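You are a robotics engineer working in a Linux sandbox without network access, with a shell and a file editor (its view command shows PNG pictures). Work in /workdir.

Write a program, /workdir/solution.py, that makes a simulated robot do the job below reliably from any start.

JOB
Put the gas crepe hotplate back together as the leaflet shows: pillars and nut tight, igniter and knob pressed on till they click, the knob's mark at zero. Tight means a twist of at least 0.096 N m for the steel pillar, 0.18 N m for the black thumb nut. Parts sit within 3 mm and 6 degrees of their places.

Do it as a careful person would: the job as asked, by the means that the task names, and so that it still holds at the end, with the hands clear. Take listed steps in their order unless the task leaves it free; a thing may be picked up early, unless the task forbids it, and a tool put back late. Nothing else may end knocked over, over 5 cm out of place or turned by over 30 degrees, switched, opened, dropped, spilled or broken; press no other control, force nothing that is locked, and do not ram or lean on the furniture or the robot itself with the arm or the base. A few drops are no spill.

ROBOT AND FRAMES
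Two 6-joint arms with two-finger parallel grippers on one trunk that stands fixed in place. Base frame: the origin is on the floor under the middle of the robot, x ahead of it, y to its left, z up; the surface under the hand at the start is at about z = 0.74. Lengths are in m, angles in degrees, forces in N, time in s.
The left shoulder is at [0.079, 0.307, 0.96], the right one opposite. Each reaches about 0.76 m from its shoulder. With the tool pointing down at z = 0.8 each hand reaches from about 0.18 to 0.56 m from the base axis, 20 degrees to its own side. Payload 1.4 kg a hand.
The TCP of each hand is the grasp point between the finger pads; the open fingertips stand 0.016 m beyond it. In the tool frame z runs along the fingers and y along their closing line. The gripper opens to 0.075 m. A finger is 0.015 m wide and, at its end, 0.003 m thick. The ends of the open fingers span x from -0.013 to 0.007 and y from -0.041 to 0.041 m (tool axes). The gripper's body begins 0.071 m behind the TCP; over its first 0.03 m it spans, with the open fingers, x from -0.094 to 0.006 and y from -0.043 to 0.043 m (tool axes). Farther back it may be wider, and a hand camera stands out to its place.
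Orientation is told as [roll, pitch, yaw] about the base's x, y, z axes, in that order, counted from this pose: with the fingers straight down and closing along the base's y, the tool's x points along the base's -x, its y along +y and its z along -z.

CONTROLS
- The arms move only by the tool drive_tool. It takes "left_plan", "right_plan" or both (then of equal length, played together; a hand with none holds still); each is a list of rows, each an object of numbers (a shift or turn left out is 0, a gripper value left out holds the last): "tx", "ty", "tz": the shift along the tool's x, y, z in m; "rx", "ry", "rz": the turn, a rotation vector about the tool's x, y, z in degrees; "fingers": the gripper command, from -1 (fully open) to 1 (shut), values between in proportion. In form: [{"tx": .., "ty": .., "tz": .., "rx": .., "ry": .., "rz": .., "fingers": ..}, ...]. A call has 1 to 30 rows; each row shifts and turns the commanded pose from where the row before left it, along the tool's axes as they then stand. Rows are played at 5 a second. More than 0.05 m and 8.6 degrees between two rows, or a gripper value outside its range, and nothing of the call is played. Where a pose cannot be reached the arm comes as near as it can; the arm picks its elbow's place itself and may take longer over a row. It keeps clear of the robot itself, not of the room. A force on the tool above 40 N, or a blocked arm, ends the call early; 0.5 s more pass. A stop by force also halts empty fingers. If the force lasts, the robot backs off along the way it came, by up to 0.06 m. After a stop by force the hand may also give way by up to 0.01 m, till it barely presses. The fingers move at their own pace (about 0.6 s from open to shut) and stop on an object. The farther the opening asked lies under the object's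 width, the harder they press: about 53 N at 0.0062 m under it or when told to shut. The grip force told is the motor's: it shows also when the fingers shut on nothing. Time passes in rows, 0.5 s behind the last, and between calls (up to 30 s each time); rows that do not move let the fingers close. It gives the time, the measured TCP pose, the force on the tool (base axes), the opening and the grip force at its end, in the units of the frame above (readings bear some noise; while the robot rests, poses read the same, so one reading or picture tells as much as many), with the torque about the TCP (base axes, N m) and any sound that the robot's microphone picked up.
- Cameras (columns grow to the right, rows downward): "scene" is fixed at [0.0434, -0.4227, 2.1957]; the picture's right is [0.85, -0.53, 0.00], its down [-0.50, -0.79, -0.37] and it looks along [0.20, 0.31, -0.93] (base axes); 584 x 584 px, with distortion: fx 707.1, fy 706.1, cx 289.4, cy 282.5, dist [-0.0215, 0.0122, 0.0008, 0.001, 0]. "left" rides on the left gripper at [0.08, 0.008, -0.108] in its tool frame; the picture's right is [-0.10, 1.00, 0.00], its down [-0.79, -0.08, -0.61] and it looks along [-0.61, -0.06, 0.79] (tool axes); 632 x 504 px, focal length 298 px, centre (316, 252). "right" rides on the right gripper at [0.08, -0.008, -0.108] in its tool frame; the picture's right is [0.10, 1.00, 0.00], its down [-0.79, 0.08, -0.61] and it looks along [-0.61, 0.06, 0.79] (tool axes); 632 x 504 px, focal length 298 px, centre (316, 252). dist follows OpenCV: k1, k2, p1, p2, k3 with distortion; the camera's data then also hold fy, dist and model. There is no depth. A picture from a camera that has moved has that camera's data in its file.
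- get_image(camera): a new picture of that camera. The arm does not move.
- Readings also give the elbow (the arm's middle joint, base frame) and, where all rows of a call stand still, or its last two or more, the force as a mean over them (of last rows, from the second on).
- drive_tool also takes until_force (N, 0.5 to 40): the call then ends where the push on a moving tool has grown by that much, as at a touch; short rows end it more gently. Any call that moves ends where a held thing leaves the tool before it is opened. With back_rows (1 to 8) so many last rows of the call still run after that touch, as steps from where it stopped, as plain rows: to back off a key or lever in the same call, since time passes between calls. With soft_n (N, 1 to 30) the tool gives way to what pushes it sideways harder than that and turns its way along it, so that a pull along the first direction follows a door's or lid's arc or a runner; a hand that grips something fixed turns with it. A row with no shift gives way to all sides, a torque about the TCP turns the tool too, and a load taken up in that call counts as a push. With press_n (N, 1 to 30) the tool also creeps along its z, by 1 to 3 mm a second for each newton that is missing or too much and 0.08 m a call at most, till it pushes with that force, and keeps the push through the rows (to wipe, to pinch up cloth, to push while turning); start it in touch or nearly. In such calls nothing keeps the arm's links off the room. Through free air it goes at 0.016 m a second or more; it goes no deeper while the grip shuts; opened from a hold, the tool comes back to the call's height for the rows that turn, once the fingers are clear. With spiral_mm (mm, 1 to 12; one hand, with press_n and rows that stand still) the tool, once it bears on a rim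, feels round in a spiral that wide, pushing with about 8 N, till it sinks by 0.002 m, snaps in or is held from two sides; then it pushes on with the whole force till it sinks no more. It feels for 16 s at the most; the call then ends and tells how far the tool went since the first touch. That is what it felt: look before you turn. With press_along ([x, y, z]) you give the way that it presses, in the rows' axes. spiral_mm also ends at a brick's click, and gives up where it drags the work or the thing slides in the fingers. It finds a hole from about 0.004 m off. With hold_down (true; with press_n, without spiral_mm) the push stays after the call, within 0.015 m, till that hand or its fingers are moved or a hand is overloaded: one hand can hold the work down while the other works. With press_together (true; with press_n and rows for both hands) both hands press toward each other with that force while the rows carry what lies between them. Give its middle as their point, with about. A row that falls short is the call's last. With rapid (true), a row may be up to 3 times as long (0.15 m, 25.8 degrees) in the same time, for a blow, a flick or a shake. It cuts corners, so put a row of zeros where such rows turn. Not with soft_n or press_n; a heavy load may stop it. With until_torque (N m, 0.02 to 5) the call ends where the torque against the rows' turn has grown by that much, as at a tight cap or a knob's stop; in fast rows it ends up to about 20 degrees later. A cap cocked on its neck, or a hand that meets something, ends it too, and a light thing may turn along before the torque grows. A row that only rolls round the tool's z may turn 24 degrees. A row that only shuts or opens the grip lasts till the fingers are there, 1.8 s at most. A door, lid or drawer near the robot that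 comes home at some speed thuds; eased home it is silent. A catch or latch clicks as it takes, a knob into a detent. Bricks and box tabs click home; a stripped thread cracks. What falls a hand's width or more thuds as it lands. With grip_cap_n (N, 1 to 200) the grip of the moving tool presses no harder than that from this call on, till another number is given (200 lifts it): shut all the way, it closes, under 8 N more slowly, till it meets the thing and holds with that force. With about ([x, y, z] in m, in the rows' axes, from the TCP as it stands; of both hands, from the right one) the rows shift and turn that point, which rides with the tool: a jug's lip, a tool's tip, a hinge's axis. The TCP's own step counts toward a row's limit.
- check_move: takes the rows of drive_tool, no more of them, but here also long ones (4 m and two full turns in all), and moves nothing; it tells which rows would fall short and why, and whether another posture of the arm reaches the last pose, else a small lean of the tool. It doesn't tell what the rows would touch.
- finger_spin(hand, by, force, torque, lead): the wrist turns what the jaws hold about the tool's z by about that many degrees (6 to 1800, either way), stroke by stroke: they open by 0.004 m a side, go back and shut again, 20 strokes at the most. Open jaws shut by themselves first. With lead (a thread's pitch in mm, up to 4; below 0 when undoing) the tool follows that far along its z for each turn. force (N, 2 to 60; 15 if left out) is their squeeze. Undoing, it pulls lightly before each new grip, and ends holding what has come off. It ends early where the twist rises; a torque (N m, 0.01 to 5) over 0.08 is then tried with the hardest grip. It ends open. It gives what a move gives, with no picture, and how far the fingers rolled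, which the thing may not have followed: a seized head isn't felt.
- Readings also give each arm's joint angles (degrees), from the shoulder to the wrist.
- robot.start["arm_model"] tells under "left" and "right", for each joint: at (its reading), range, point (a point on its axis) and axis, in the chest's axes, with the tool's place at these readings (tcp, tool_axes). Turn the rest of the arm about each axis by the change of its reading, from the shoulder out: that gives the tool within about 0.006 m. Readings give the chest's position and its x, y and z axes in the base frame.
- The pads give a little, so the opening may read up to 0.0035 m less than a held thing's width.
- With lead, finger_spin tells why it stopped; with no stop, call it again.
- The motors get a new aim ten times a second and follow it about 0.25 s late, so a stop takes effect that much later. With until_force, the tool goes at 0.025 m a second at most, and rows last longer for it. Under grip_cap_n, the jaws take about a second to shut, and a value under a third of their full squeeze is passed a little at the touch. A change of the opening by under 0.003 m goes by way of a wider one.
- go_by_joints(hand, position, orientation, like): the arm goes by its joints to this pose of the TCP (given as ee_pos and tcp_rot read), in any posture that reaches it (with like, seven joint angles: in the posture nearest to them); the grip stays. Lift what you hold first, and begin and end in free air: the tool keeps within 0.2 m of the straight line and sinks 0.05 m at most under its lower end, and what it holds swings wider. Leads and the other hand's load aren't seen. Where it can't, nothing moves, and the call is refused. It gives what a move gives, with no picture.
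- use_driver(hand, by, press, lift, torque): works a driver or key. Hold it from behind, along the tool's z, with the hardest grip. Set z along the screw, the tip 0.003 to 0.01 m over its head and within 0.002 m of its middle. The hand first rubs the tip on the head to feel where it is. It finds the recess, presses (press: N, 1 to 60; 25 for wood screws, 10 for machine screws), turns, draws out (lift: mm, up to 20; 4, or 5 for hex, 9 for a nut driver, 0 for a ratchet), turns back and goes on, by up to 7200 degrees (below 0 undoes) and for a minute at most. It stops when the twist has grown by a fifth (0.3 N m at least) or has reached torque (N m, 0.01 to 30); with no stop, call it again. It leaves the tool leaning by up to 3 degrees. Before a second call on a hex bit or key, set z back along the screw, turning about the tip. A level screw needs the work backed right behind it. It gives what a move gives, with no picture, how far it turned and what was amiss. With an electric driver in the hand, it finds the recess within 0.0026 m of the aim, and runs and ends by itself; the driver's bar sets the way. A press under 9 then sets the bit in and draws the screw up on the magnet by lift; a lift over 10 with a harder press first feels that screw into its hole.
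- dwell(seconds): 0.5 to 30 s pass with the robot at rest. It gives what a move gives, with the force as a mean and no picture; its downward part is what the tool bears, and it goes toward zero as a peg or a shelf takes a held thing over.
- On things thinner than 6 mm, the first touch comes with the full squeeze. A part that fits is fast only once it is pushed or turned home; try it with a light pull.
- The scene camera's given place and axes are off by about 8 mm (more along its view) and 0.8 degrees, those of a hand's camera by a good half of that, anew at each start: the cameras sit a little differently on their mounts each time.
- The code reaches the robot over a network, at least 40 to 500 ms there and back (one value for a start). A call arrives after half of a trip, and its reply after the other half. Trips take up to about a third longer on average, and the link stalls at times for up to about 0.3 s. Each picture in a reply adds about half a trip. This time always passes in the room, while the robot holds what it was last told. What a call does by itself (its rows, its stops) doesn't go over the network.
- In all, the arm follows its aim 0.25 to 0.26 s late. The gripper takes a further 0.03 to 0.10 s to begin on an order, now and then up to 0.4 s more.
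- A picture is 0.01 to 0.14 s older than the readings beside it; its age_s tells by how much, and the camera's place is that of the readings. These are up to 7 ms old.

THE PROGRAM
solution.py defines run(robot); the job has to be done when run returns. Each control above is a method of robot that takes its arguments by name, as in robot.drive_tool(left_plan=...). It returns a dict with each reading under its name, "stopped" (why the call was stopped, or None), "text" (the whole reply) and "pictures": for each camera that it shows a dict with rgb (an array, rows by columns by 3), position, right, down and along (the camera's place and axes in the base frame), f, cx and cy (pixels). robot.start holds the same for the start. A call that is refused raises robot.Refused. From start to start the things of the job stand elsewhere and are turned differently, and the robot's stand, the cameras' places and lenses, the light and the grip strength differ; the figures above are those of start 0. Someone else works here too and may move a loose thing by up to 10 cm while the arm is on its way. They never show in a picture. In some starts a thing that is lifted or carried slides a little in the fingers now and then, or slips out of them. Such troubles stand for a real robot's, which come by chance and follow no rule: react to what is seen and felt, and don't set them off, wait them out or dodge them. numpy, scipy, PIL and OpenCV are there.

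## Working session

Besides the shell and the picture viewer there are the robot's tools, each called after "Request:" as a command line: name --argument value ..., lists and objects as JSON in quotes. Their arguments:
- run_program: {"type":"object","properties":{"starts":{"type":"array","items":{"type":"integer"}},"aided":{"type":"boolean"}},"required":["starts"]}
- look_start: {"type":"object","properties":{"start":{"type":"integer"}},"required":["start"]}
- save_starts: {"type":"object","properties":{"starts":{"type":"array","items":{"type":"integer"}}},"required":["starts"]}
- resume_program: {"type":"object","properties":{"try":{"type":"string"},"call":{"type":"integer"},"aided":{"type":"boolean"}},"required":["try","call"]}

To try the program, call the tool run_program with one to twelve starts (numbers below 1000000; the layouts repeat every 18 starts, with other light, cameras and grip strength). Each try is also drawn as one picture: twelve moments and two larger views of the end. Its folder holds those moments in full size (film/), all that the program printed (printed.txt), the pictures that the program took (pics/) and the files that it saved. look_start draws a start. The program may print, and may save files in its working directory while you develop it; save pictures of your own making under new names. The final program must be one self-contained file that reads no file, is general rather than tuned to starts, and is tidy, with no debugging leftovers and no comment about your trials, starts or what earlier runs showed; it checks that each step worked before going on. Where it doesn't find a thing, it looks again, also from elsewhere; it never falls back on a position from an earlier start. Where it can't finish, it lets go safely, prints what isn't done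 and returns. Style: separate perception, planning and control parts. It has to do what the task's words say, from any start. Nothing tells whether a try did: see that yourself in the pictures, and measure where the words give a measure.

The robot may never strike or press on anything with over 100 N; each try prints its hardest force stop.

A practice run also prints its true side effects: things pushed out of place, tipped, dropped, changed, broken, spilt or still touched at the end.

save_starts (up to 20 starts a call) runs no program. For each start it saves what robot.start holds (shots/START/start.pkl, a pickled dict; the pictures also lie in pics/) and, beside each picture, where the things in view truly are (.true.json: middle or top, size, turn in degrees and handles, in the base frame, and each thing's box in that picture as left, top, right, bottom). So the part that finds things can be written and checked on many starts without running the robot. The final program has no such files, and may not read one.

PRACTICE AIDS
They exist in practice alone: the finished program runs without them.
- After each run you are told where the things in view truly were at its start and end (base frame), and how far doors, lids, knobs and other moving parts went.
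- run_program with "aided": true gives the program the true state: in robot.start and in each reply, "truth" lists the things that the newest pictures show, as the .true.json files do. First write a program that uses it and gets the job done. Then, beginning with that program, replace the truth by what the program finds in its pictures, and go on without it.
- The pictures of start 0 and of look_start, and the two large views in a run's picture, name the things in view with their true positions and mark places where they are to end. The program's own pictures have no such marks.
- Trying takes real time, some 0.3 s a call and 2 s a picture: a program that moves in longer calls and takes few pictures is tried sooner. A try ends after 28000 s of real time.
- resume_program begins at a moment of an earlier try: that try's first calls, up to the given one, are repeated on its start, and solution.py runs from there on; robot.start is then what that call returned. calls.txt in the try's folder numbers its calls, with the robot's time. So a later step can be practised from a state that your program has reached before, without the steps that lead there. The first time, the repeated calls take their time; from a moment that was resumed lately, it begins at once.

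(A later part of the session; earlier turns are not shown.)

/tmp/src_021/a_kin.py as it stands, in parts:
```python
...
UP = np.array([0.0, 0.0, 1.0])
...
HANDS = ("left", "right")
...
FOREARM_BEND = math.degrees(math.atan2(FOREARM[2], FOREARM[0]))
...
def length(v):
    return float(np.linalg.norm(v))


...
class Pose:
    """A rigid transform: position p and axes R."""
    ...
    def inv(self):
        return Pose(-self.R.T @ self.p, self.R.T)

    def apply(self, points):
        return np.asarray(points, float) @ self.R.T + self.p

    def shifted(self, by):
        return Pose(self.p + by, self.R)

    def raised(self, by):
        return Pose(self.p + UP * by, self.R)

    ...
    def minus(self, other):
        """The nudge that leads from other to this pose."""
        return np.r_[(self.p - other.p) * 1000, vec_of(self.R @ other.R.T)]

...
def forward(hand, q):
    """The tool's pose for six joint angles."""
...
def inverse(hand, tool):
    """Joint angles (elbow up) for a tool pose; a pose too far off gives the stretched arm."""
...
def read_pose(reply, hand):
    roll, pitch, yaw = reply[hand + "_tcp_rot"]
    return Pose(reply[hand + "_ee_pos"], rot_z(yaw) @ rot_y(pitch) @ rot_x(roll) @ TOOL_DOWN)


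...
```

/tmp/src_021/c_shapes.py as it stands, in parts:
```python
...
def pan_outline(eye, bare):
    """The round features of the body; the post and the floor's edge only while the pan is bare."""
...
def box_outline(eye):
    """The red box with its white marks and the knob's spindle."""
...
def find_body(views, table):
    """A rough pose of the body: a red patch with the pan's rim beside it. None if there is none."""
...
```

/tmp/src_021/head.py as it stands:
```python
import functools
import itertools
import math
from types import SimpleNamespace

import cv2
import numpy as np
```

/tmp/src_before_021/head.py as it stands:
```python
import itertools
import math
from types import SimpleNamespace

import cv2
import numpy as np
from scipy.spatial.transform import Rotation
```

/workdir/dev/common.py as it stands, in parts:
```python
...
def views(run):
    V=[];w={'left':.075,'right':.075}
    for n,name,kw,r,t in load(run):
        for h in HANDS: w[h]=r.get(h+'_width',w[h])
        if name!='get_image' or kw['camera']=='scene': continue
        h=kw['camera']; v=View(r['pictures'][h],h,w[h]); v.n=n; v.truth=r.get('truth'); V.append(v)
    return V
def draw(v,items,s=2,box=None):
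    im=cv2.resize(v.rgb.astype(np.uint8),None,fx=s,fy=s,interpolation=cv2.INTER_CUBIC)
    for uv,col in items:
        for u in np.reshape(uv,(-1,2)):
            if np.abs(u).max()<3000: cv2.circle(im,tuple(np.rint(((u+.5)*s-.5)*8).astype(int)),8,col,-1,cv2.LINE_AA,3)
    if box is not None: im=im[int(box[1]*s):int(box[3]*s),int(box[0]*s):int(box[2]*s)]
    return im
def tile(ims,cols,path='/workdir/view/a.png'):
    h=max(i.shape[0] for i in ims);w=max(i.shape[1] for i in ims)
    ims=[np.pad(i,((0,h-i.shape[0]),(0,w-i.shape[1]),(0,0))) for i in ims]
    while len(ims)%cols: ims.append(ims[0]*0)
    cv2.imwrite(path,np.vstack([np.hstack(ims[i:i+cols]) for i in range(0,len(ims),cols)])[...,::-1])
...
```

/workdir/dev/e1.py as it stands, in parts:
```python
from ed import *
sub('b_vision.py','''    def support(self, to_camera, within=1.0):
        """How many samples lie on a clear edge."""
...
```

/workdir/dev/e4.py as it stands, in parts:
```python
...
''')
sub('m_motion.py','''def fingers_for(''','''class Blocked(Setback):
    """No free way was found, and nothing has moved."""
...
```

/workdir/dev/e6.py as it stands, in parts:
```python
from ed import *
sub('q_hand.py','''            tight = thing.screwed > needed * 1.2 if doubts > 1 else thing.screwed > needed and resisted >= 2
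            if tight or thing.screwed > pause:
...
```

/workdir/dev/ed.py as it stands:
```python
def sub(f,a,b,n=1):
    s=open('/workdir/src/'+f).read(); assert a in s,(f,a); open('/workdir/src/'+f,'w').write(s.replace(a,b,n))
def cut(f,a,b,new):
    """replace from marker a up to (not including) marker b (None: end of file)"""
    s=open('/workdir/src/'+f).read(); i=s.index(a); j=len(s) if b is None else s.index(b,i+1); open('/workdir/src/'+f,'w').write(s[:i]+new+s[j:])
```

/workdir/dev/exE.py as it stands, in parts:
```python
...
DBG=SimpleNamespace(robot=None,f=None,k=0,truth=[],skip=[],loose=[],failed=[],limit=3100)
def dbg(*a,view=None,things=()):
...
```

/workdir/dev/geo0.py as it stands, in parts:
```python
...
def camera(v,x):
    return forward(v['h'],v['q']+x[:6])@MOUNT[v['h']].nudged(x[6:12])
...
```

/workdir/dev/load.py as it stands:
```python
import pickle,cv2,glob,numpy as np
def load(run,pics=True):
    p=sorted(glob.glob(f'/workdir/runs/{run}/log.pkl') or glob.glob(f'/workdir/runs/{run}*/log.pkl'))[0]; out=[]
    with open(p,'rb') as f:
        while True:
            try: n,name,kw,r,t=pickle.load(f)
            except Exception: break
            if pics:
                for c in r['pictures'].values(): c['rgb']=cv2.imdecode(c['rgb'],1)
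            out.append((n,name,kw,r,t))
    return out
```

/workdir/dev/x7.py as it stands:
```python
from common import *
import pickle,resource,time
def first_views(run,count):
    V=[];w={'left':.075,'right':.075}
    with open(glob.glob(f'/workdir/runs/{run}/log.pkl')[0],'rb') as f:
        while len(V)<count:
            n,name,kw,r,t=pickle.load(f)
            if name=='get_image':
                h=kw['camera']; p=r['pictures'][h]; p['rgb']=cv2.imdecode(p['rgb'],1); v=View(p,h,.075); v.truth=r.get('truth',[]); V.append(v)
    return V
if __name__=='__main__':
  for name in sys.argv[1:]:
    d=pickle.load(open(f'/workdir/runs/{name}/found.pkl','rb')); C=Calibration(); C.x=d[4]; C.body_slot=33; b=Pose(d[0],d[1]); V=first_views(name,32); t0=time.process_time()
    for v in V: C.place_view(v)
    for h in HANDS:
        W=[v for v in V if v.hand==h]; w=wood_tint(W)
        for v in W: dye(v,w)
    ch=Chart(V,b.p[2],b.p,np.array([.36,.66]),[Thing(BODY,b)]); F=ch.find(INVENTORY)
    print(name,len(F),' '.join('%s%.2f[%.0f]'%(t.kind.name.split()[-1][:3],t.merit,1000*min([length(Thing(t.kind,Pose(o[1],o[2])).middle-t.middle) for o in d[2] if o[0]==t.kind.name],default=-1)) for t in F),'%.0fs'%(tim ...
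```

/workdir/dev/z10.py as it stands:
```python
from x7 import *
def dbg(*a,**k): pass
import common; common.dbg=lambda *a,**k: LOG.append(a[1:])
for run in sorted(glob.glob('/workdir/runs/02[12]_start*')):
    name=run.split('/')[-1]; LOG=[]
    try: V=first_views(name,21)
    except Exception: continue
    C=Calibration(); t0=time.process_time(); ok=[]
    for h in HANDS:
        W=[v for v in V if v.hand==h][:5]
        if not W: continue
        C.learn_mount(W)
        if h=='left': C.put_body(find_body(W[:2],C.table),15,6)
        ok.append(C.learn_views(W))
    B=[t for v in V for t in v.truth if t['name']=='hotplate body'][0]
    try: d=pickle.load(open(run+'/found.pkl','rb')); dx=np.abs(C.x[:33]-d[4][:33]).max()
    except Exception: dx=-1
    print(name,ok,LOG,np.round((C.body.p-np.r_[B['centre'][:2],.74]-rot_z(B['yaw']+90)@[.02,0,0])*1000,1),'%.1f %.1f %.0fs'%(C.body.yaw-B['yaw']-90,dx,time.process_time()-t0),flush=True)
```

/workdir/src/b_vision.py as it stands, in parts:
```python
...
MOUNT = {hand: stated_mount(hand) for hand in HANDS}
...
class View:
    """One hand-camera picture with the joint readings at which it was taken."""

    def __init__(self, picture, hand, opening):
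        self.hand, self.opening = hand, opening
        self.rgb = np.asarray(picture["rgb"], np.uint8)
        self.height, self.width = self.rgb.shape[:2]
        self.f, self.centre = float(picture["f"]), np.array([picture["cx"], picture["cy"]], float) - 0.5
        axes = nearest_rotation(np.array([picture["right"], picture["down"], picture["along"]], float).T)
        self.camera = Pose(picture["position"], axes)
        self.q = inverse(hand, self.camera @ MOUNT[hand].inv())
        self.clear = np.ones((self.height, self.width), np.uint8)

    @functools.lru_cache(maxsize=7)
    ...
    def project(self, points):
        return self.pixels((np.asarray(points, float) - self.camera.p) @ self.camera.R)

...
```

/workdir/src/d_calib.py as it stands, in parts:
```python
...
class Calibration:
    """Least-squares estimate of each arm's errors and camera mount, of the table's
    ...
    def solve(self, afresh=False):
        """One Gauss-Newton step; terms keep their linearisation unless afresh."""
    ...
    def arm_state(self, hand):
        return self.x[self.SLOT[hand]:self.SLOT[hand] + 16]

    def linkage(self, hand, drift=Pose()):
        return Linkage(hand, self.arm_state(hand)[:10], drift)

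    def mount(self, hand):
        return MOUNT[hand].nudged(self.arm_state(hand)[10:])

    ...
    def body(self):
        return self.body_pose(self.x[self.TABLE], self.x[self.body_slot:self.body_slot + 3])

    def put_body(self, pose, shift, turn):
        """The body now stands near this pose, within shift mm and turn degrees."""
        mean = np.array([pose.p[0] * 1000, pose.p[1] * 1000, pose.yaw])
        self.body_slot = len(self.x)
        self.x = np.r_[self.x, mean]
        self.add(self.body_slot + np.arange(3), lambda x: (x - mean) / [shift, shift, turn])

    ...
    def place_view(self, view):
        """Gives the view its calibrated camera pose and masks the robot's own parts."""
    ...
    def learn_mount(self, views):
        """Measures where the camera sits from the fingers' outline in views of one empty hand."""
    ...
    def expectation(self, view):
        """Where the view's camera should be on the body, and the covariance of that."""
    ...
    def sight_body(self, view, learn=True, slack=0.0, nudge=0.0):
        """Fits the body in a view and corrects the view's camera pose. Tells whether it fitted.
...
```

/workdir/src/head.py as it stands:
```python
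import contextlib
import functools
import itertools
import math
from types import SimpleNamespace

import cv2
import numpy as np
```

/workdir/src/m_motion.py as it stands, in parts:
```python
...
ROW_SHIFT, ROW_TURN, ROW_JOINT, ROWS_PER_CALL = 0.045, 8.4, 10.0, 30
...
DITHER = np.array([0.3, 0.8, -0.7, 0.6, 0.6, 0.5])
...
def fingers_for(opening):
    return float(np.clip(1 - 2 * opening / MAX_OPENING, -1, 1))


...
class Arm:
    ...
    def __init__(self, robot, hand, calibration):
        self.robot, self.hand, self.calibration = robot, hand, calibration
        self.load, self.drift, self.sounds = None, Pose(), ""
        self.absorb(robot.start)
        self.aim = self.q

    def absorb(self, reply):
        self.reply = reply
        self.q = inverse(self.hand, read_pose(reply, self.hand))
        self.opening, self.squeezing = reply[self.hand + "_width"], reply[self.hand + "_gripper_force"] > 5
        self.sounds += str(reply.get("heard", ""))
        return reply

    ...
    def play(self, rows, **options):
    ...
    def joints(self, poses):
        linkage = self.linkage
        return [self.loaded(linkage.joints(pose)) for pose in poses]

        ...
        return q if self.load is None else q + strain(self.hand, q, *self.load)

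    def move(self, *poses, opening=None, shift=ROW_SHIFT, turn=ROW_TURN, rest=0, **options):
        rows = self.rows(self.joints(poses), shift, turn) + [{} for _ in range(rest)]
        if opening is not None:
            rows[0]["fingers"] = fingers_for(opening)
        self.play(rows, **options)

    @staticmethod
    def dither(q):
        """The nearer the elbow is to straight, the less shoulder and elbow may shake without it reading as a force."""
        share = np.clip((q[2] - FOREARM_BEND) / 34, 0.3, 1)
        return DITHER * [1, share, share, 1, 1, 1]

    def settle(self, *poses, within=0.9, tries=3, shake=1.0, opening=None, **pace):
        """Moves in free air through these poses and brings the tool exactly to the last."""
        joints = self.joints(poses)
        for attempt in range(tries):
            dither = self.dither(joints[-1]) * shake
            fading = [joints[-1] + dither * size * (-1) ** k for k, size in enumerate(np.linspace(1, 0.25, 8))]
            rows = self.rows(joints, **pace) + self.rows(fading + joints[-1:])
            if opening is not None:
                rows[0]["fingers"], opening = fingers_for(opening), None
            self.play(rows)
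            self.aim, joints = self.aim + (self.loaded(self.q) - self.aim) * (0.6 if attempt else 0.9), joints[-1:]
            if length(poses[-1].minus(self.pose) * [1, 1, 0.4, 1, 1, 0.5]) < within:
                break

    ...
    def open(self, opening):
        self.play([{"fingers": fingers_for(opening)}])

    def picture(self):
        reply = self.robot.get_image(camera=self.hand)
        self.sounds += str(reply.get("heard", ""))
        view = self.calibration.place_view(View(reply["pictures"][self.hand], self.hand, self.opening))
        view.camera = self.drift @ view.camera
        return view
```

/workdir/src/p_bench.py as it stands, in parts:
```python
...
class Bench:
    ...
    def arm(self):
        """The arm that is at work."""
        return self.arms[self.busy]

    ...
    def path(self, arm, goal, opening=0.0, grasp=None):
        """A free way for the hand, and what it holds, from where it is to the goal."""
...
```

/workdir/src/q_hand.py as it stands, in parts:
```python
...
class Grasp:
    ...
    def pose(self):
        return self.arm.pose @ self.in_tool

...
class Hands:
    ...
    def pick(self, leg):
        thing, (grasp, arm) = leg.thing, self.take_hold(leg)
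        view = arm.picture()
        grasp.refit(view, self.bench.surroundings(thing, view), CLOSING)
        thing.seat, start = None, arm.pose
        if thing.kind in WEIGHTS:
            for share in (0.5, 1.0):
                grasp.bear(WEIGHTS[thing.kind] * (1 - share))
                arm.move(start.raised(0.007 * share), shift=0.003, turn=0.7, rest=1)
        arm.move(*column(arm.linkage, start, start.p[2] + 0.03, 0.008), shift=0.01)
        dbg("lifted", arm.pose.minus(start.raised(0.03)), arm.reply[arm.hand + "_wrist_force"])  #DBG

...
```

```bash
cd /workdir/dev; python3 - <<'E'
s=open('z10.py').read()
s=s.replace("C.put_body(find_body(W[:2],C.table),15,6)","C.put_body(find_body(W[:2],C.table) or (LOG.append('rough') or Pose(np.r_[B['centre'][:2],.74]+[.035,.01,0])),15,6)")
s=s.replace("    B=[t for v in V for t in v.truth if t['name']=='hotplate body'][0]\n","").replace("    C=Calibration();","    B=[t for v in V for t in v.truth if t['name']=='hotplate body'][0]\n    C=Calibration();")
open('z10.py','w').write(s)
E
python3 z10.py
```

```text
021_start127 [True, True] ['rough', (0, 5, 5), (0, 5, 5)] [-8.4  2.4  1.8] 0.2 1.6 3s
021_start128 [True, True] ['rough', (0, 5, 5), (0, 5, 5)] [ 7.8 -3.  -0.3] -0.4 5.1 2s
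021_start129 [True, True] [(0, 5, 5), (0, 5, 5)] [4.1 1.4 0.6] -0.2 0.2 3s
021_start131 [True, True] [(0, 5, 5), (0, 5, 5)] [-3.7 -3.5  1.1] -0.2 0.2 3s
021_start132 [True, True] [(0, 5, 5), (0, 5, 5)] [ 0.5 -3.2  0.6] 0.0 0.2 3s
021_start133 [True, True] [(0, 5, 5), (0, 5, 5)] [ 5.7 -1.4  0.4] -0.1 0.3 3s
021_start134 [True, True] [(0, 5, 5), (0, 5, 5)] [-1.7  6.1  0.2] 0.2 0.3 3s
021_start135 [True, True] [(0, 5, 5), (0, 5, 5)] [-0.1 -0.  -0.1] -0.2 0.2 4s
021_start139 [True, True] [(0, 5, 5), (0, 5, 5)] [-5.6 -4.5 -0.5] -0.2 0.1 2s
021_start140 [True, True] ['rough', (0, 5, 5), (0, 5, 5)] [-4.2 -3.   1.7] -0.3 1.3 4s
021_start141 [True, True] [(0, 5, 5), (0, 5, 5)] [ 5.  -2.   0.2] -0.2 0.3 3s
021_start144 [True, True] [(0, 5, 5), (0, 5, 5)] [ 6.1 -2.5 -0.2] -1.0 0.3 3s
022_start163 [True, True] [(0, 5, 5), (0, 5, 5)] [-9.6  2.3  1.6] 0.3 -1.0 3s
022_start164 [True, True] ['rough', (0, 5, 5), (0, 5, 5)] [ 8.4 -1.8  0.1] -0.1 -1.0 3s
022_start165 [True, True] [(0, 5, 5), (0, 5, 5)] [3.6 0.9 0.3] -0.0 -1.0 3s
022_start167 [True, True] ['rough', (0, 5, 5), (0, 5, 5)] [-3.6 -2.3  0.6] -0.2 -1.0 3s
022_start169 [True, True] [(0, 5, 5), (0, 5, 5)] [ 5.  -2.5  0.7] -0.4 0.1 3s
022_start170 [True, True] [(0, 5, 5), (0, 5, 5)] [-1.4  6.5  0.4] 0.3 -1.0 3s
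022_start171 [True, True] [(0, 5, 5), (0, 5, 5)] [0.8 0.8 0.2] 0.0 0.3 3s
022_start174 [True, True] [(0, 5, 5), (0, 5, 5)] [9.8 1.9 0.1] 0.4 -1.0 3s
022_start175 [True, True] [(0, 5, 5), (0, 5, 5)] [-6.7 -2.3  0.1] 0.3 -1.0 3s
022_start176 [True, True] [(0, 5, 5), (0, 5, 5)] [-4.1 -4.1  0.9] -0.3 0.1 3s
022_start177 [False] [(0, 1, 5), (1, 2, 5), (2, 3, 5), (3, 3, 5), (4, 3, 5)] [-23.1  10.5   0. ] -4.4 7.4 6s
022_start178 [True, True] [(0, 5, 5), (0, 5, 5)] [2.  0.7 0.5] 0.5 0.2 3s
```

```bash
cd /workdir/dev; cat > z9.py <<'E'
from common import *
import common
V=views('022_start177')[:9]
C=Calibration(); print(C.learn_mount(V[:5]),C.arm_state('left')); b=find_body(V[:2],C.table); C.put_body(b,15,6)
fe=common.fit_edges; last=[]
def spy(*a,**k):
    r=fe(*a,**k); last[:]=[r]; return r
common.fit_edges=spy
ims=[]
def pic(v,col=(0,255,0)):
    eye=C.body.inv().apply(v.camera.p); o=pan_outline(eye,True)+box_outline(eye)
    return draw(v,[(v.project(C.body.apply(o.points)),col)],2,(130,0,530,300))
np.set_printoptions(precision=1)
for k in (2,3,4,1,0,5,6,7,8):
    v=V[k]; C.place_view(v); e,cov=C.expectation(v); b0=C.body
    ok=C.sight_body(v); r=last[0]; print(k,ok,'%.0f/%d'%(r[2],r[3]),r[0],v.q,C.arm_state('left')[:8]); C.solve(True)
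    if k in (4,1,0,3): ims.append(pic(v,(0,255,0) if ok else (255,0,255)))
tile(ims,2)
E
python3 z9.py
```

```text
True [ 0.      0.      0.      0.      0.      0.      0.      0.      0.      0.      3.2707 -3.0037 -1.0562  0.0018  0.3925  0.2346]
2 True 190/222 [-1.   0.7  1.  -0.7 -1.8 -0.9] [ 19.3  41.5  67.8  59.4  61.5 -67.9] [ 0.  -0.2 -0.1 -1.8 -0.9 -2.6 -5.7  0.6]
3 True 159/185 [-0.8 -0.9  0.5 -0.9 -0.7  0.8] [ 41.8  45.4  61.   62.7 118.2  68.8] [ 0.2 -0.1 -0.1 -3.5 -0.2  0.7 -7.2  0.5]
4 True 153/179 [-1.2 -1.2 -0.1 -0.3 -0.5 -0.5] [33.1 38.8 70.7 51.5 96.2 17.2] [ 0.2 -0.1 -0.1 -3.5 -0.2  0.8 -7.2  0.5]
1 False 39/197 [ 0.   1.1 -1.4  1.3  1.1  0.4] [31.3 24.9 97.7 28.2 90.2  1.1] [ 0.2 -0.1 -0.1 -3.5 -0.2  0.8 -7.2  0.5]
0 False 22/198 [-0.  -2.2  0.9 -1.  -0.1 -0.6] [31.3 59.9 30.5 80.1 90.1  1.3] [ 0.2 -0.1 -0.1 -3.5 -0.2  0.8 -7.2  0.5]
5 True 170/209 [ 0.1 -0.5  0.7  0.6 -0.5  0.5] [  6.2   4.  113.7  41.7  59.3 -46.1] [ 0.2 -0.  -0.2 -3.5 -0.2  0.7 -7.3  0.5]
6 True 187/212 [-0.9 -0.3  1.   0.   0.2  0.1] [ 54.8   6.  111.   42.6 121.5  47.9] [ 0.2  0.  -0.3 -3.6 -0.2  0.6 -7.4  0.5]
7 True 173/209 [-0.3 -0.6  0.5 -0.4  0.2 -0.1] [ 31.8 -11.9 130.4  27.5  91.8   1.9] [ 0.2  0.1 -0.3 -3.6 -0.2  0.6 -7.4  0.5]
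8 True 154/200 [-0.3 -0.1  0.2  0.3 -0.4 -0.6] [ 27.   40.8  68.2  59.8  79.9 -30.7] [ 0.2  0.1 -0.3 -3.6 -0.2  0.6 -7.4  0.5]
```

View /workdir/view/a.png

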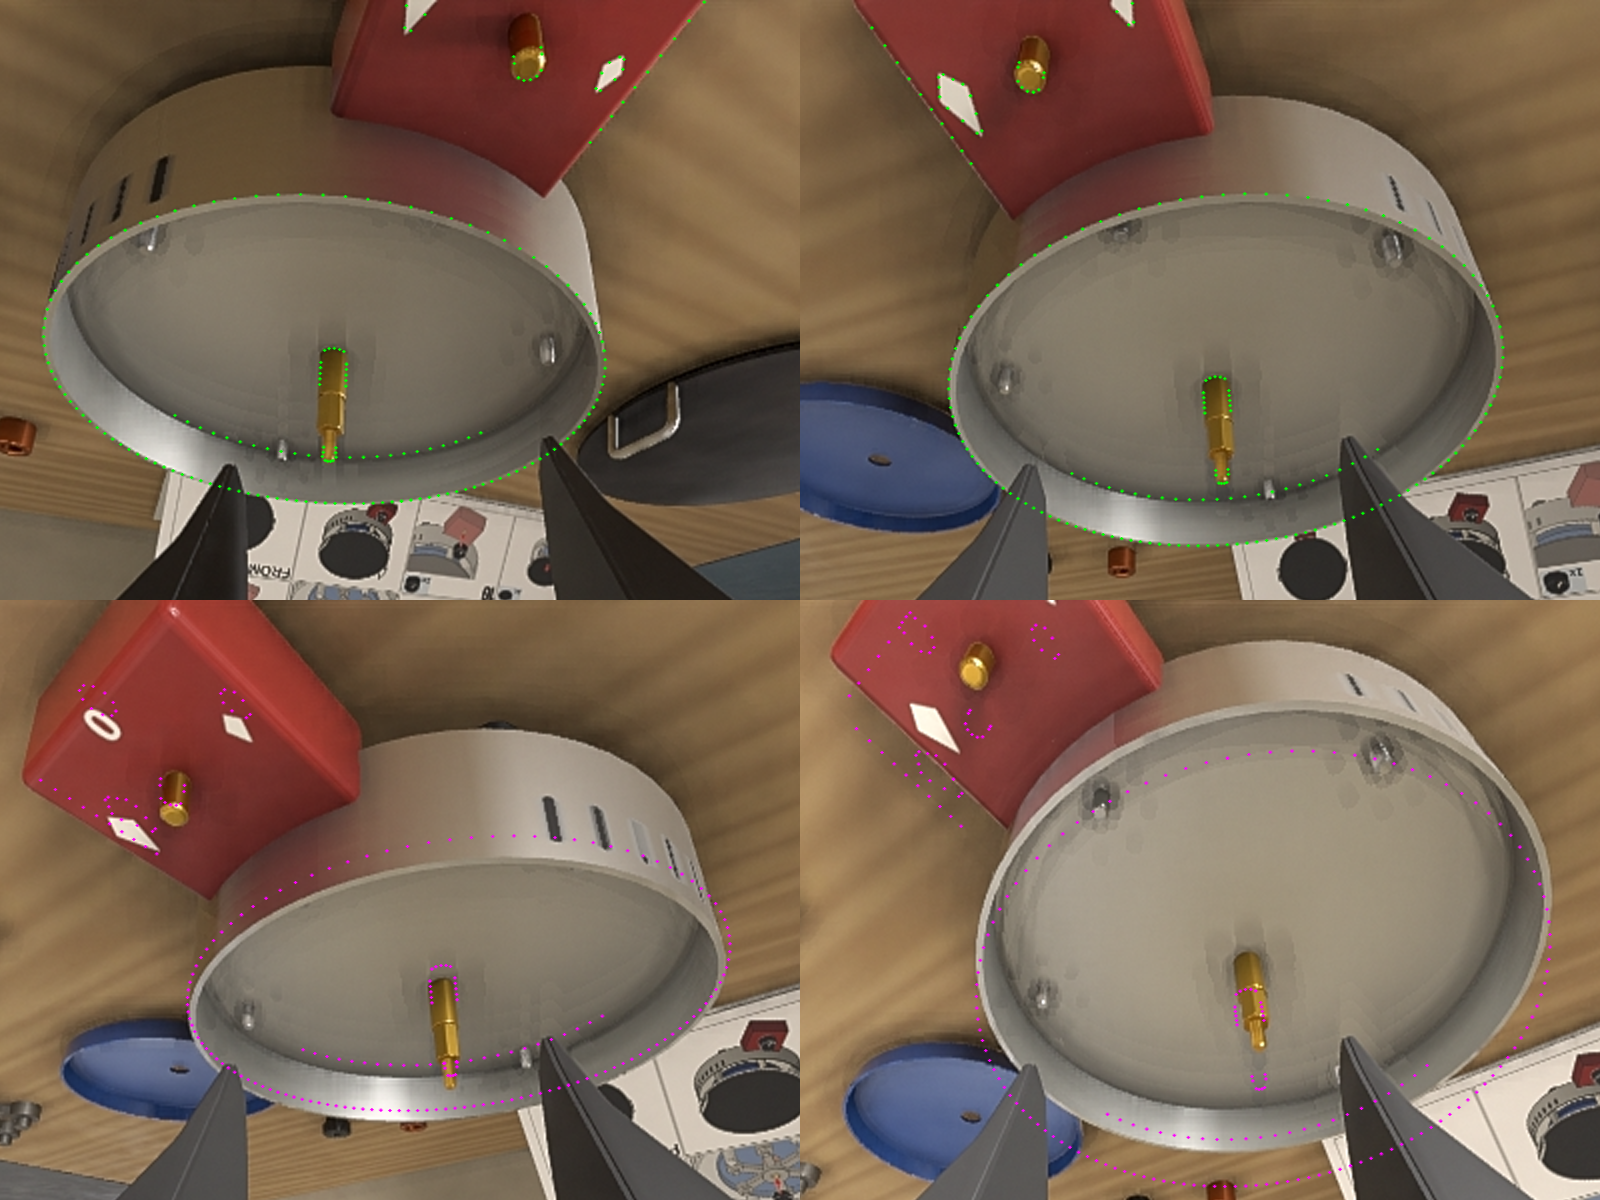

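```bash
cd /workdir/dev; cat > z11.py <<'E'
from common import *
import pickle
def entries(run):
    with open(run+'/log.pkl','rb') as f:
        while True:
            try: yield pickle.load(f)
            except Exception: return
np.set_printoptions(precision=2)
last={}
for n,name,kw,r,t in entries('/workdir/runs/022_start177'):
    if n>14: break
    if name=='get_image':
        p=r['pictures']['left']; p['rgb']=cv2.imdecode(p['rgb'],1); v=View(p,'left',.075); print(n,'pic',r.get('time_s'),v.q,{k:p[k] for k in p if k in('age_s',)},[k for k in r if k not in('pictures','truth','text')])
    elif 'left_ee_pos' in r: print(n,name,r['time_s'],len(kw.get('left_plan',[])),inverse('left',read_pose(r,'left')),r.get('stopped'))
E
python3 z11.py
```

```text
0 start 0.0 0 [41.96 14.03 79.16 88.42 90.44 41.96] None
1 drive_tool 2.3 0 [41.96 14.08 79.09 88.5  90.51 41.96] None
2 drive_tool 4.5 8 [31.27 59.27 31.57 79.45 90.01  1.25] None
3 pic None [31.3  59.87 30.45 80.09 90.1   1.29] {'age_s': 0.082} ['stopped', 'taken']
4 drive_tool 7.1 9 [31.26 24.77 98.52 28.01 90.11  1.11] None
5 pic None [31.27 24.93 97.72 28.21 90.21  1.14] {'age_s': 0.084} ['stopped', 'taken']
6 drive_tool 9.9 10 [ 19.22  41.41  68.03  59.31  61.46 -67.93] None
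7 pic None [ 19.32  41.54  67.81  59.38  61.5  -67.87] {'age_s': 0.098} ['stopped', 'taken']
8 drive_tool 14.3 18 [ 41.81  45.17  61.4   62.47 118.11  68.87] None
9 pic None [ 41.8   45.39  60.96  62.72 118.16  68.84] {'age_s': 0.096} ['stopped', 'taken']
10 drive_tool 16.6 8 [33.04 38.67 70.9  51.42 95.99 17.12] None
11 pic None [33.12 38.8  70.69 51.48 96.15 17.22] {'age_s': 0.11} ['stopped', 'taken']
12 drive_tool 20.8 9 [  6.1    3.89 113.86  41.74  59.28 -46.13] None
13 pic None [  6.2    3.98 113.74  41.67  59.3  -46.08] {'age_s': 0.084} ['stopped', 'taken']
14 drive_tool 24.0 12 [ 54.78   5.89 111.25  42.48 121.44  47.84] None
```

```bash
cd /workdir/dev; cat > z11.py <<'E'
from common import *
import pickle
def entries(run):
    with open(run+'/log.pkl','rb') as f:
        while True:
            try: yield pickle.load(f)
            except Exception: return
np.set_printoptions(precision=2)
for run in sorted(glob.glob('/workdir/runs/%s_start*'%sys.argv[1])):
    q={};kind={};D={'look':[],'settle':[],'other':[]};gaps=[];lt=None
    for n,name,kw,r,t in entries(run):
        if name=='get_image':
            h=kw['camera']; p=r['pictures'][h]; p['rgb']=np.zeros((2,2,3),np.uint8); v=View(p,h,.075)
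            if h in kind: D[kind[h]].append(length(forward(h,v.q).p-forward(h,q[h]).p)*1000)
        elif 'left_ee_pos' in r:
            for h in HANDS:
                q[h]=inverse(h,read_pose(r,h)); P=kw.get(h+'_plan')
                if P: kind[h]='look' if len(P)>2 and P[-1]=={} and P[-2]=={} else 'settle' if len(P)>8 and P[-1] else 'other'
    print(run[14:],*['%s %d %s'%(k,len(d),np.percentile(d,[50,90,100])) for k,d in D.items() if d])
E
python3 z11.py 022; python3 z11.py 021 | cut -c1-130
```

```text
022_start163 look 32 [0.6  1.08 2.13]
022_start164 look 32 [1.77 2.28 2.44]
022_start165 look 34 [0.56 0.83 1.08]
022_start167 look 31 [0.7  0.98 1.23]
022_start169 look 42 [0.67 0.99 1.5 ] settle 99 [0.72 1.   1.69] other 45 [0.76 1.16 1.55]
022_start170 look 32 [0.57 0.86 1.08]
022_start171 look 39 [0.48 0.75 1.12] settle 89 [0.44 0.83 1.83] other 39 [0.42 0.99 1.61]
022_start174 look 32 [0.62 0.81 0.9 ]
022_start175 look 36 [0.5  0.87 1.41]
022_start176 look 38 [1.7  2.33 2.63] settle 94 [2.11 2.52 4.02] other 40 [2.01 2.74 3.57]
022_start177 look 58 [0.79 5.72 6.19]
022_start178 look 72 [0.74 0.92 1.32] settle 106 [0.79 1.17 2.38] other 40 [0.78 1.13 1.8 ]
021_start127 look 206 [0.53 0.83 3.22] settle 75 [0.68 0.99 1.5 ] other 40 [0.62 1.18 2.62]
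021_start128 look 211 [0.75 1.02 2.33] settle 79 [0.93 1.45 4.39] other 31 [0.95 1.51 1.81]
021_start129 look 273 [0.55 0.8  1.58] settle 32 [0.72 1.02 1.09] other 9 [0.6  1.   1.42]
021_start131 look 186 [0.57 0.8  1.76] settle 72 [0.62 0.94 2.02] other 40 [0.6  0.92 2.08]
021_start132 look 39 [0.94 2.91 3.63] settle 63 [0.82 3.09 3.47] other 40 [0.8  3.21 3.58]
021_start133 look 144 [0.61 0.83 1.08] settle 96 [0.69 1.05 1.96] other 45 [0.68 1.19 1.62]
021_start134 look 88 [0.47 0.63 0.86] settle 53 [0.45 0.65 0.9 ] other 18 [0.47 0.72 0.75]
021_start135 look 151 [0.58 0.98 3.17] settle 87 [0.77 1.07 1.59] other 43 [0.55 1.2  2.11]
021_start139 look 151 [0.57 0.95 4.17] settle 54 [0.74 1.22 2.58] other 22 [0.81 1.38 2.1 ]
021_start140 look 105 [0.56 0.84 1.08] settle 96 [0.67 1.11 1.92] other 44 [0.69 1.23 1.93]
021_start141 look 55 [0.59 0.82 1.68] settle 92 [0.61 0.94 3.03] other 45 [0.64 1.04 2.44]
021_start144 look 43 [0.58 0.86 1.04] settle 75 [0.68 0.98 1.44] other 38 [0.71 0.92 1.82]
```

```bash
cd /workdir/dev; cat > z12.py <<'E'
from common import *
import pickle
def entries(run):
    with open(run+'/log.pkl','rb') as f:
        while True:
            try: yield pickle.load(f)
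            except Exception: return
np.set_printoptions(precision=2)
for run in sorted(glob.glob('/workdir/runs/%s'%sys.argv[1])):
    P={};D={h:[] for h in HANDS};E={h:[] for h in HANDS};K={h:[] for h in HANDS}
    for n,name,kw,r,t in entries(run):
        if name=='start': s=r
        if name=='get_image':
            h=kw['camera']; p=r['pictures'][h]; p['rgb']=np.zeros((2,2,3),np.uint8); v=View(p,h,.075)
            D[h].append((P[h].inv()@v.camera@MOUNT[h].inv()).minus(Pose())); E[h].append((v.camera@MOUNT[h].inv()).minus(P[h]))
        elif 'left_ee_pos' in r:
            for h in HANDS: P[h]=read_pose(r,h)
    for h in HANDS:
        if D[h]: print(run[14:],h,len(D[h]),'tool',np.mean(D[h],0),np.std(D[h],0)[:3],'base',np.mean(E[h],0)[:3],np.std(E[h],0)[:3])
E
python3 z12.py '022_start1[67][46789]'; python3 z12.py 021_start132
```

```text
022_start164 left 16 tool [-0.18 -0.27  0.01 -0.04  0.03  0.01] [0.4  0.25 0.53] base [-0.02 -0.48  0.1 ] [0.21 0.14 0.56]
022_start164 right 16 tool [-1.43  0.12  1.42 -0.04 -0.01  0.06] [0.17 0.21 0.22] base [ 1.78  0.49 -0.24] [0.36 0.73 0.25]
022_start167 left 16 tool [ 0.1   0.6  -0.02  0.02  0.01 -0.15] [0.41 0.3  0.22] base [-0.12  0.68  0.02] [0.31 0.25 0.21]
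022_start167 right 15 tool [ 0.05  0.25 -0.14 -0.02  0.02 -0.15] [0.4  0.29 0.15] base [-0.34  0.15  0.24] [0.17 0.32 0.17]
022_start169 left 120 tool [ 0.14  0.39  0.02 -0.01  0.03 -0.03] [0.51 0.53 0.27] base [-0.37  0.68 -0.01] [0.27 0.25 0.22]
022_start169 right 66 tool [ 0.1   0.05 -0.06 -0.01  0.06 -0.02] [0.41 0.29 0.23] base [-0.24  0.13  0.15] [0.32 0.25 0.25]
022_start174 left 16 tool [-0.03 -0.35  0.16  0.02  0.04  0.03] [0.37 0.34 0.25] base [ 0.18 -0.5  -0.1 ] [0.33 0.14 0.2 ]
022_start174 right 16 tool [-0.18 -0.09  0.22  0.01  0.05  0.04] [0.35 0.17 0.18] base [ 0.18 -0.   -0.04] [0.37 0.29 0.13]
022_start176 left 109 tool [-1.23  0.11  1.78 -0.01  0.01 -0.02] [0.48 0.55 0.31] base [ 0.43  0.66 -1.69] [0.96 0.81 0.51]
022_start176 right 63 tool [-0.16  0.15  0.17 -0.04  0.02  0.01] [0.41 0.24 0.23] base [ 0.06  0.23 -0.01] [0.31 0.27 0.37]
022_start177 left 47 tool [-0.59 -0.24  0.13 -0.05 -0.03  0.01] [0.63 0.33 0.26] base [ 0.51 -0.56  0.13] [0.38 0.26 0.45]
022_start177 right 11 tool [-3.64  0.38  4.42 -0.01 -0.04 -0.01] [0.34 0.26 0.2 ] base [ 2.73  0.4  -3.66] [1.87 2.47 1.62]
022_start178 left 161 tool [-0.03  0.46 -0.02 -0.02 -0.01 -0.03] [0.49 0.46 0.25] base [0.02 0.75 0.04] [0.21 0.25 0.23]
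022_start178 right 57 tool [-0.43  0.11 -0.05 -0.02 -0.03 -0.02] [0.44 0.51 0.25] base [0.13 0.14 0.45] [0.32 0.47 0.39]
021_start132 left 103 tool [ 0.24  0.24 -0.03  0.   -0.01  0.02] [0.45 0.47 0.24] base [-0.45  0.48  0.03] [0.22 0.26 0.23]
021_start132 right 39 tool [-1.99  0.11  2.15  0.02  0.    0.03] [0.33 0.5  0.42] base [ 1.56  1.46 -0.77] [1.27 1.18 0.98]
```

```bash
cd /workdir/dev; cat > z9.py <<'E'
from common import *
V=views('022_start177')
C=Calibration(); C.learn_mount(V[:5]); b=find_body(V[:2],C.table); C.put_body(b,15,6)
np.set_printoptions(precision=1)
for k in (2,3,4,5,6,7,8):
    v=V[k]; C.place_view(v); C.sight_body(v); C.solve(True)
for k,v in enumerate(V[:36]):
    C.place_view(v); ok=C.sight_body(v,False); s=0
    if not ok: ok=C.sight_body(v,False,6.0); s=6
    T=v.camera@v.mount.inv(); L=C.linkage('left')
    if s or k<3: print(k,v.n,ok,s,v.q,'dq',L.joints(T)-v.q,T.minus(L.pose(v.q)))
for n,name,kw,r,t in load('022_start177',False)[:8]:
    if name=='get_image': print(n,r['taken'],r['pictures']['left'].keys())
    if n in(2,4): print(r['text'][:900]); print([{k:round(v,3) for k,v in row.items()} for row in kw['left_plan']][:2])
E
python3 z9.py
```

```text
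0 3 True 6 [31.3 59.9 30.5 80.1 90.1  1.3] dq [ 0.  -1.  -0.2 -1.1 -0.1 -0. ] [ 4.9 -3.6 10.  -1.3 -1.9 -0.1]
1 5 True 6 [31.3 24.9 97.7 28.2 90.2  1.1] dq [-0.2  0.   0.7 -0.1 -0.2 -0.1] [-2.5  2.6 -3.9  0.3  0.6 -0. ]
2 7 True 0 [ 19.3  41.5  67.8  59.4  61.5 -67.9] dq [-0.   0.2 -0.3  0.2 -0.1 -0.1] [ 0.3  0.2  0.  -0.   0.1 -0.1]
time_s: 4.5
left_ee_pos: [0.4783, 0.0449, 0.9069]
left_tcp_rot: [-0.2, -9.7, -30.0]
left_wrist_force: [4.9, -3.6, 2.2]
left_mean force: [-1.49, 0.8, -0.16]
left_moment: [0.06, 0.1, 0.01]
left_width: 0.075
left_gripper_force: 0.0
left_joint angles: [31.3, 59.4, 0.0, 31.2, 79.7, 90.0, 1.2]
left_elbow: [0.2713, 0.172, 1.0939]
right_ee_pos: [0.2442, -0.4547, 0.9786]
right_tcp_rot: [-0.5, 0.4, -40.1]
right_wrist_force: [1.1, -0.7, 0.7]
right_mean force: [0.96, -0.57, 0.23]
right_moment: [0.0, 0.0, 0.01]
right_width: 0.0751
right_gripper_force: 0.1
right_joint angles: [-39.7, 3.0, 0.0, 101.9, 75.5, 90.5, 0.3]
right_elbow: [0.0868, -0.3214, 1.2268]
left joints allow a turn about the tool's z of: [120.0, -120.0]
chest position: [0.0, 0.0, 0.96]
chest axes: [[1.0, 0.0, 0.0], [0.0, 1.0, 0.0], [0.0, 0.0, 1.0]]
[{'tx': -0.037, 'ty': -0.015, 'tz': 0.01, 'rx': 1.337, 'ry': -1.462, 'rz': 5.009, 'fingers': -1.0}, {'tx': -0.038, 'ty': -0.008, 'tz': 0.015, 'rx': 1.102, 'ry': -1.647, 'rz': 5.013}]
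3  dict_keys(['position', 'right', 'down', 'along', 'f', 'cx', 'cy', 'age_s', 'rgb'])
time_s: 7.1
left_ee_pos: [0.4403, 0.0685, 0.8834]
left_tcp_rot: [-0.5, -28.7, -30.0]
left_wrist_force: [-0.9, 1.5, -2.5]
left_mean force: [1.05, -0.81, -1.35]
left_moment: [-0.09, 0.01, -0.03]
left_width: 0.075
left_gripper_force: 0.1
left_joint angles: [31.3, 24.8, 0.0, 98.5, 28.1, 90.1, 1.1]
left_elbow: [0.1704, 0.2336, 1.2029]
right_ee_pos: [0.244, -0.4547, 0.9787]
right_tcp_rot: [-0.5, 0.4, -40.1]
right_wrist_force: [-0.3, -0.4, 0.3]
right_mean force: [0.27, 0.01, -0.27]
right_moment: [-0.02, -0.01, -0.01]
right_width: 0.0751
right_gripper_force: 0.0
right_joint angles: [-39.8, 3.0, 0.0, 101.9, 75.5, 90.5, 0.3]
right_elbow: [0.0868, -0.3214, 1.2268]
left joints allow a turn about the tool's z of: [120.0, -120.0]
chest position: [0.0, 0.0, 0.96]
chest axes: [[1.0, 0.0, 0.0], [0.0, 1.0, 0.0], [0.0, 0.0, 1.0]]
[{'tx': -0.003, 'ty': -0.0, 'tz': 0.001, 'rx': -0.01, 'ry': -2.874, 'rz': 0.011, 'fingers': -1.0}, {'tx': 0.0, 'ty': -0.0, 'tz': 0.001, 'rx': -0.007, 'ry': -2.874, 'rz': 0.007}]
5  dict_keys(['position', 'right', 'down', 'along', 'f', 'cx', 'cy', 'age_s', 'rgb'])
7  dict_keys(['position', 'right', 'down', 'along', 'f', 'cx', 'cy', 'age_s', 'rgb'])
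```

```bash
cd /workdir/dev; cat > z13.py <<'E'
from common import *
import pickle
def entries(run):
    with open(run+'/log.pkl','rb') as f:
        while True:
            try: yield pickle.load(f)
            except Exception: return
np.set_printoptions(precision=2)
def cam(p): 
    p['rgb']=np.zeros((2,2,3),np.uint8); return View(p,'left',.075).camera
for run in sorted(glob.glob('/workdir/runs/%s'%sys.argv[1])):
    P={};adv={};b={};M=[];R=[];b0={}
    for n,name,kw,r,t in entries(run):
        if 'left_ee_pos' in r:
            for h in HANDS: P[h]=read_pose(r,h)
        if name=='start':
            for h in HANDS:
                c=cam(r['pictures'][h]); e=c.p-(P[h]@MOUNT[h]).p; adv[h]=e@c.R[:,2]; b[h]=e-adv[h]*c.R[:,2]; b0[h]=b[h]*1000
        if name=='get_image':
            h=kw['camera']; c=cam(r['pictures'][h]); T=c@Pose(-UP*adv[h])@MOUNT[h].inv(); q=inverse(h,T); q0=inverse(h,P[h].shifted(b[h]))
            m=np.abs(q-q0).max()*np.clip((q[2]-FOREARM_BEND)/45,.25,1); M.append(m); e=T.p-P[h].p-b[h]; R.append(length(e)*1000)
            if m<.3: b[h]=b[h]+.3*e
    if M: print(run[14:],'adv %.1f %.1f'%(adv['left']*1000,adv['right']*1000),'b0 %.1f %.1f'%(length(b0['left']),length(b0['right'])),len(M),np.percentile(M,[50,90,100]),(np.array(M)>.25).sum(),np.percentile(R,[50,90,100]))
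E
python3 z13.py '02[012]_start*' | cut -c1-120; grep -n FOREARM_BEND ../src/a_kin.py | head -2
```

```text
14:FOREARM_BEND = math.degrees(math.atan2(FOREARM[2], FOREARM[0]))
159:    q3 = math.degrees(bend) + FOREARM_BENDTraceback (most recent call last):
  File "/workdir/dev/z13.py", line 13, in <module>
    for n,name,kw,r,t in entries(run):
                         ~~~~~~~^^^^^
  File "/workdir/dev/z13.py", line 4, in entries
    with open(run+'/log.pkl','rb') as f:
         ~~~~^^^^^^^^^^^^^^^^^^^^^
FileNotFoundError: [Errno 2] No such file or directory: '/workdir/runs/020_start125/log.pkl'
```

```bash
cd /workdir/dev; python3 z13.py '02[12]_start*' | cut -c1-120
```

```text
021_start127 adv 0.4 0.0 b0 0.3 0.1 321 [0.1  0.19 0.37] 20 [0.38 0.68 2.94]
021_start128 adv 0.3 -0.1 b0 0.5 0.3 321 [0.12 0.27 0.55] 40 [0.41 0.94 4.15]
021_start129 adv 0.2 -0.4 b0 0.6 0.1 314 [0.13 0.31 0.84] 49 [0.35 0.82 1.8 ]
021_start131 adv -0.1 0.1 b0 0.4 0.1 298 [0.12 0.24 0.59] 25 [0.35 0.71 2.28]
021_start132 adv -0.6 2.5 b0 0.6 0.2 142 [0.11 0.25 0.43] 15 [0.47 0.91 2.49]
021_start133 adv -0.7 -0.3 b0 0.4 0.1 285 [0.14 0.3  0.66] 47 [0.51 0.97 1.76]
021_start134 adv -0.1 -0.0 b0 0.5 0.1 159 [0.1  0.2  0.38] 6 [0.36 0.61 0.82]
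021_start135 adv -0.7 0.1 b0 0.7 0.1 281 [0.11 0.3  0.52] 43 [0.47 0.94 2.29]
021_start139 adv -0.1 0.0 b0 0.6 0.2 227 [0.19 0.51 1.08] 73 [0.4  0.96 4.11]
021_start140 adv 0.2 -0.1 b0 0.5 0.2 245 [0.14 0.25 0.5 ] 25 [0.41 0.82 2.04]
021_start141 adv -0.2 -0.1 b0 0.6 0.2 192 [0.17 0.36 0.64] 41 [0.42 0.8  2.43]
021_start144 adv 0.1 -0.1 b0 0.7 0.1 156 [0.11 0.27 0.7 ] 19 [0.32 0.66 1.52]
022_start163 adv 0.2 0.1 b0 0.5 0.3 32 [0.21 0.34 0.54] 12 [0.38 0.88 1.65]
022_start164 adv -0.2 1.5 b0 0.8 0.3 32 [0.12 0.22 0.76] 3 [0.43 0.63 2.37]
022_start165 adv 0.1 0.3 b0 0.5 0.4 34 [0.13 0.21 0.45] 2 [0.32 0.51 0.8 ]
022_start167 adv 0.1 -0.4 b0 0.6 0.5 31 [0.15 0.3  0.48] 6 [0.46 0.72 1.19]
022_start169 adv -0.2 -0.4 b0 0.5 0.3 186 [0.16 0.36 0.84] 52 [0.4  0.92 1.66]
022_start170 adv 0.1 -0.3 b0 0.8 0.3 32 [0.09 0.21 0.35] 2 [0.32 0.55 0.7 ]
022_start171 adv 0.4 0.2 b0 0.5 0.4 167 [0.15 0.31 0.42] 32 [0.38 0.72 1.49]
022_start174 adv 0.2 0.4 b0 0.6 0.2 32 [0.12 0.25 0.29] 4 [0.39 0.61 0.92]
022_start175 adv -0.2 -0.4 b0 0.5 0.4 36 [0.12 0.3  0.63] 7 [0.42 0.83 1.05]
022_start176 adv 2.2 -0.1 b0 0.5 0.5 172 [0.12 0.27 0.51] 24 [0.38 0.77 2.05]
022_start177 adv 0.2 5.6 b0 0.9 0.1 58 [0.1  0.19 0.58] 3 [0.32 0.55 3.94]
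022_start178 adv -0.2 -0.3 b0 0.7 0.2 218 [0.1  0.25 0.65] 23 [0.39 0.95 2.31]
```

```bash
cd /workdir; cat > /tmp/e3.py <<'E'
import sys; sys.path.insert(0,'/workdir/dev')
from ed import *
sub('b_vision.py','''    """One hand-camera picture with the joint readings at which it was taken."""

    def __init__(self, picture, hand, opening):''','''    """One hand-camera picture with the joint readings at which it was taken.

    The advance is how far the camera is stated to sit ahead of its usual place, along its line of view."""

    def __init__(self, picture, hand, opening, advance=0.0):''')
sub('b_vision.py','self.q = inverse(hand, self.camera @ MOUNT[hand].inv())','self.q = inverse(hand, self.camera @ Pose(-UP * advance) @ MOUNT[hand].inv())')
sub('m_motion.py','''        self.absorb(robot.start)
        self.aim = self.q
''','''        camera = View(robot.start["pictures"][hand], hand, 0.0).camera
        offset = camera.p - (read_pose(robot.start, hand) @ MOUNT[hand]).p
        self.advance = offset @ camera.R[:, 2]
        self.bias = offset - self.advance * camera.R[:, 2]
        self.absorb(robot.start)
        self.aim = self.q
''')
sub('m_motion.py','self.q = inverse(self.hand, read_pose(reply, self.hand))','self.q = inverse(self.hand, read_pose(reply, self.hand).shifted(self.bias))')
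cut('m_motion.py','    def move(self','    @staticmethod\n    def dither','''    def move(self, *poses, opening=None, shift=ROW_SHIFT, turn=ROW_TURN, rest=0, **options):
        """Moves through these poses. Before a rest it slows down, so that the arm is not left swinging."""
        joints = self.joints(poses)
        if rest:
            last = joints[-1] - [self.aim, *joints][-2]
            joints[-1:] = [joints[-1] - last * share * 4 / max(np.abs(last).max(), 4) for share in (1.0, 0.35, 0.0)]
        rows = self.rows(joints, shift, turn) + [{} for _ in range(rest)]
        if opening is not None:
            rows[0]["fingers"] = fingers_for(opening)
        self.play(rows, **options)

''')
cut('m_motion.py','    def picture(self):',None,'''    def picture(self):
        """A picture taken at rest. The camera's stated place also shows the small bias that the readings have."""
        for retakes_left in (2, 1, 0):
            reply = self.robot.get_image(camera=self.hand)
            self.sounds += str(reply.get("heard", ""))
            view = View(reply["pictures"][self.hand], self.hand, self.opening, self.advance)
            shift = forward(self.hand, view.q).p - forward(self.hand, self.q).p
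            if length(shift) < 0.0015 and np.abs(view.q - self.q).max() * self.steadiness(self.q) < 0.5:
                self.bias = self.bias + 0.3 * shift
                break
            dbg("retake", shift * 1000, view.q - self.q)  #DBG
            if retakes_left:
                self.play([{}])
        self.q = view.q
        self.calibration.place_view(view)
        view.camera = self.drift @ view.camera
        return view
''')
cut('m_motion.py','    @staticmethod\n    def dither','    def settle(','''    @staticmethod
    def steadiness(q):
        """The nearer the elbow is to straight, the less sure are its readings, and the sooner a shake reads as a force."""
        return np.clip((q[2] - FOREARM_BEND) / 34, 0.3, 1)

    def dither(self, q):
        return DITHER * [1, self.steadiness(q), self.steadiness(q), 1, 1, 1]

''')
sub('q_hand.py','''                arm.move(start.raised(0.007 * share), shift=0.003, turn=0.7, rest=1)''','''                arm.move(*[start.raised(0.007 * share)] * 2, shift=0.003, turn=0.7)''')
E
python3 /tmp/e3.py; cd dev; python3 build.py rec.py exE.py mode.py; python3 names.py | grep undefined; grep -n "rest=" ../src/*.py | cut -c1-150; cat build.py
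```

```text
../src/m_motion.py:96:    def move(self, *poses, opening=None, shift=ROW_SHIFT, turn=ROW_TURN, rest=0, **options):
../src/m_motion.py:129:    def creep(self, *poses, shake=0.6, rest=0, **options):
../src/p_bench.py:105:            self.travel(arm, pose, opening=MAX_OPENING, rest=2)
../src/q_hand.py:179:                    for height in np.linspace(0.006, HOVER + 0.005, 9)], rest=1)
../src/q_hand.py:294:            level = grasp.creep(goal, [*np.arange(level, height, 0.004), max(level, height)], rest=1)
import sys,glob
parts=['/workdir/src/head.py']+sorted(glob.glob('/workdir/src/[a-y]_*.py'))+['/workdir/dev/'+a for a in sys.argv[1:]]
open('/workdir/solution.py','w').write('\n\n'.join(open(p).read().strip('\n')+'\n' for p in parts))
```

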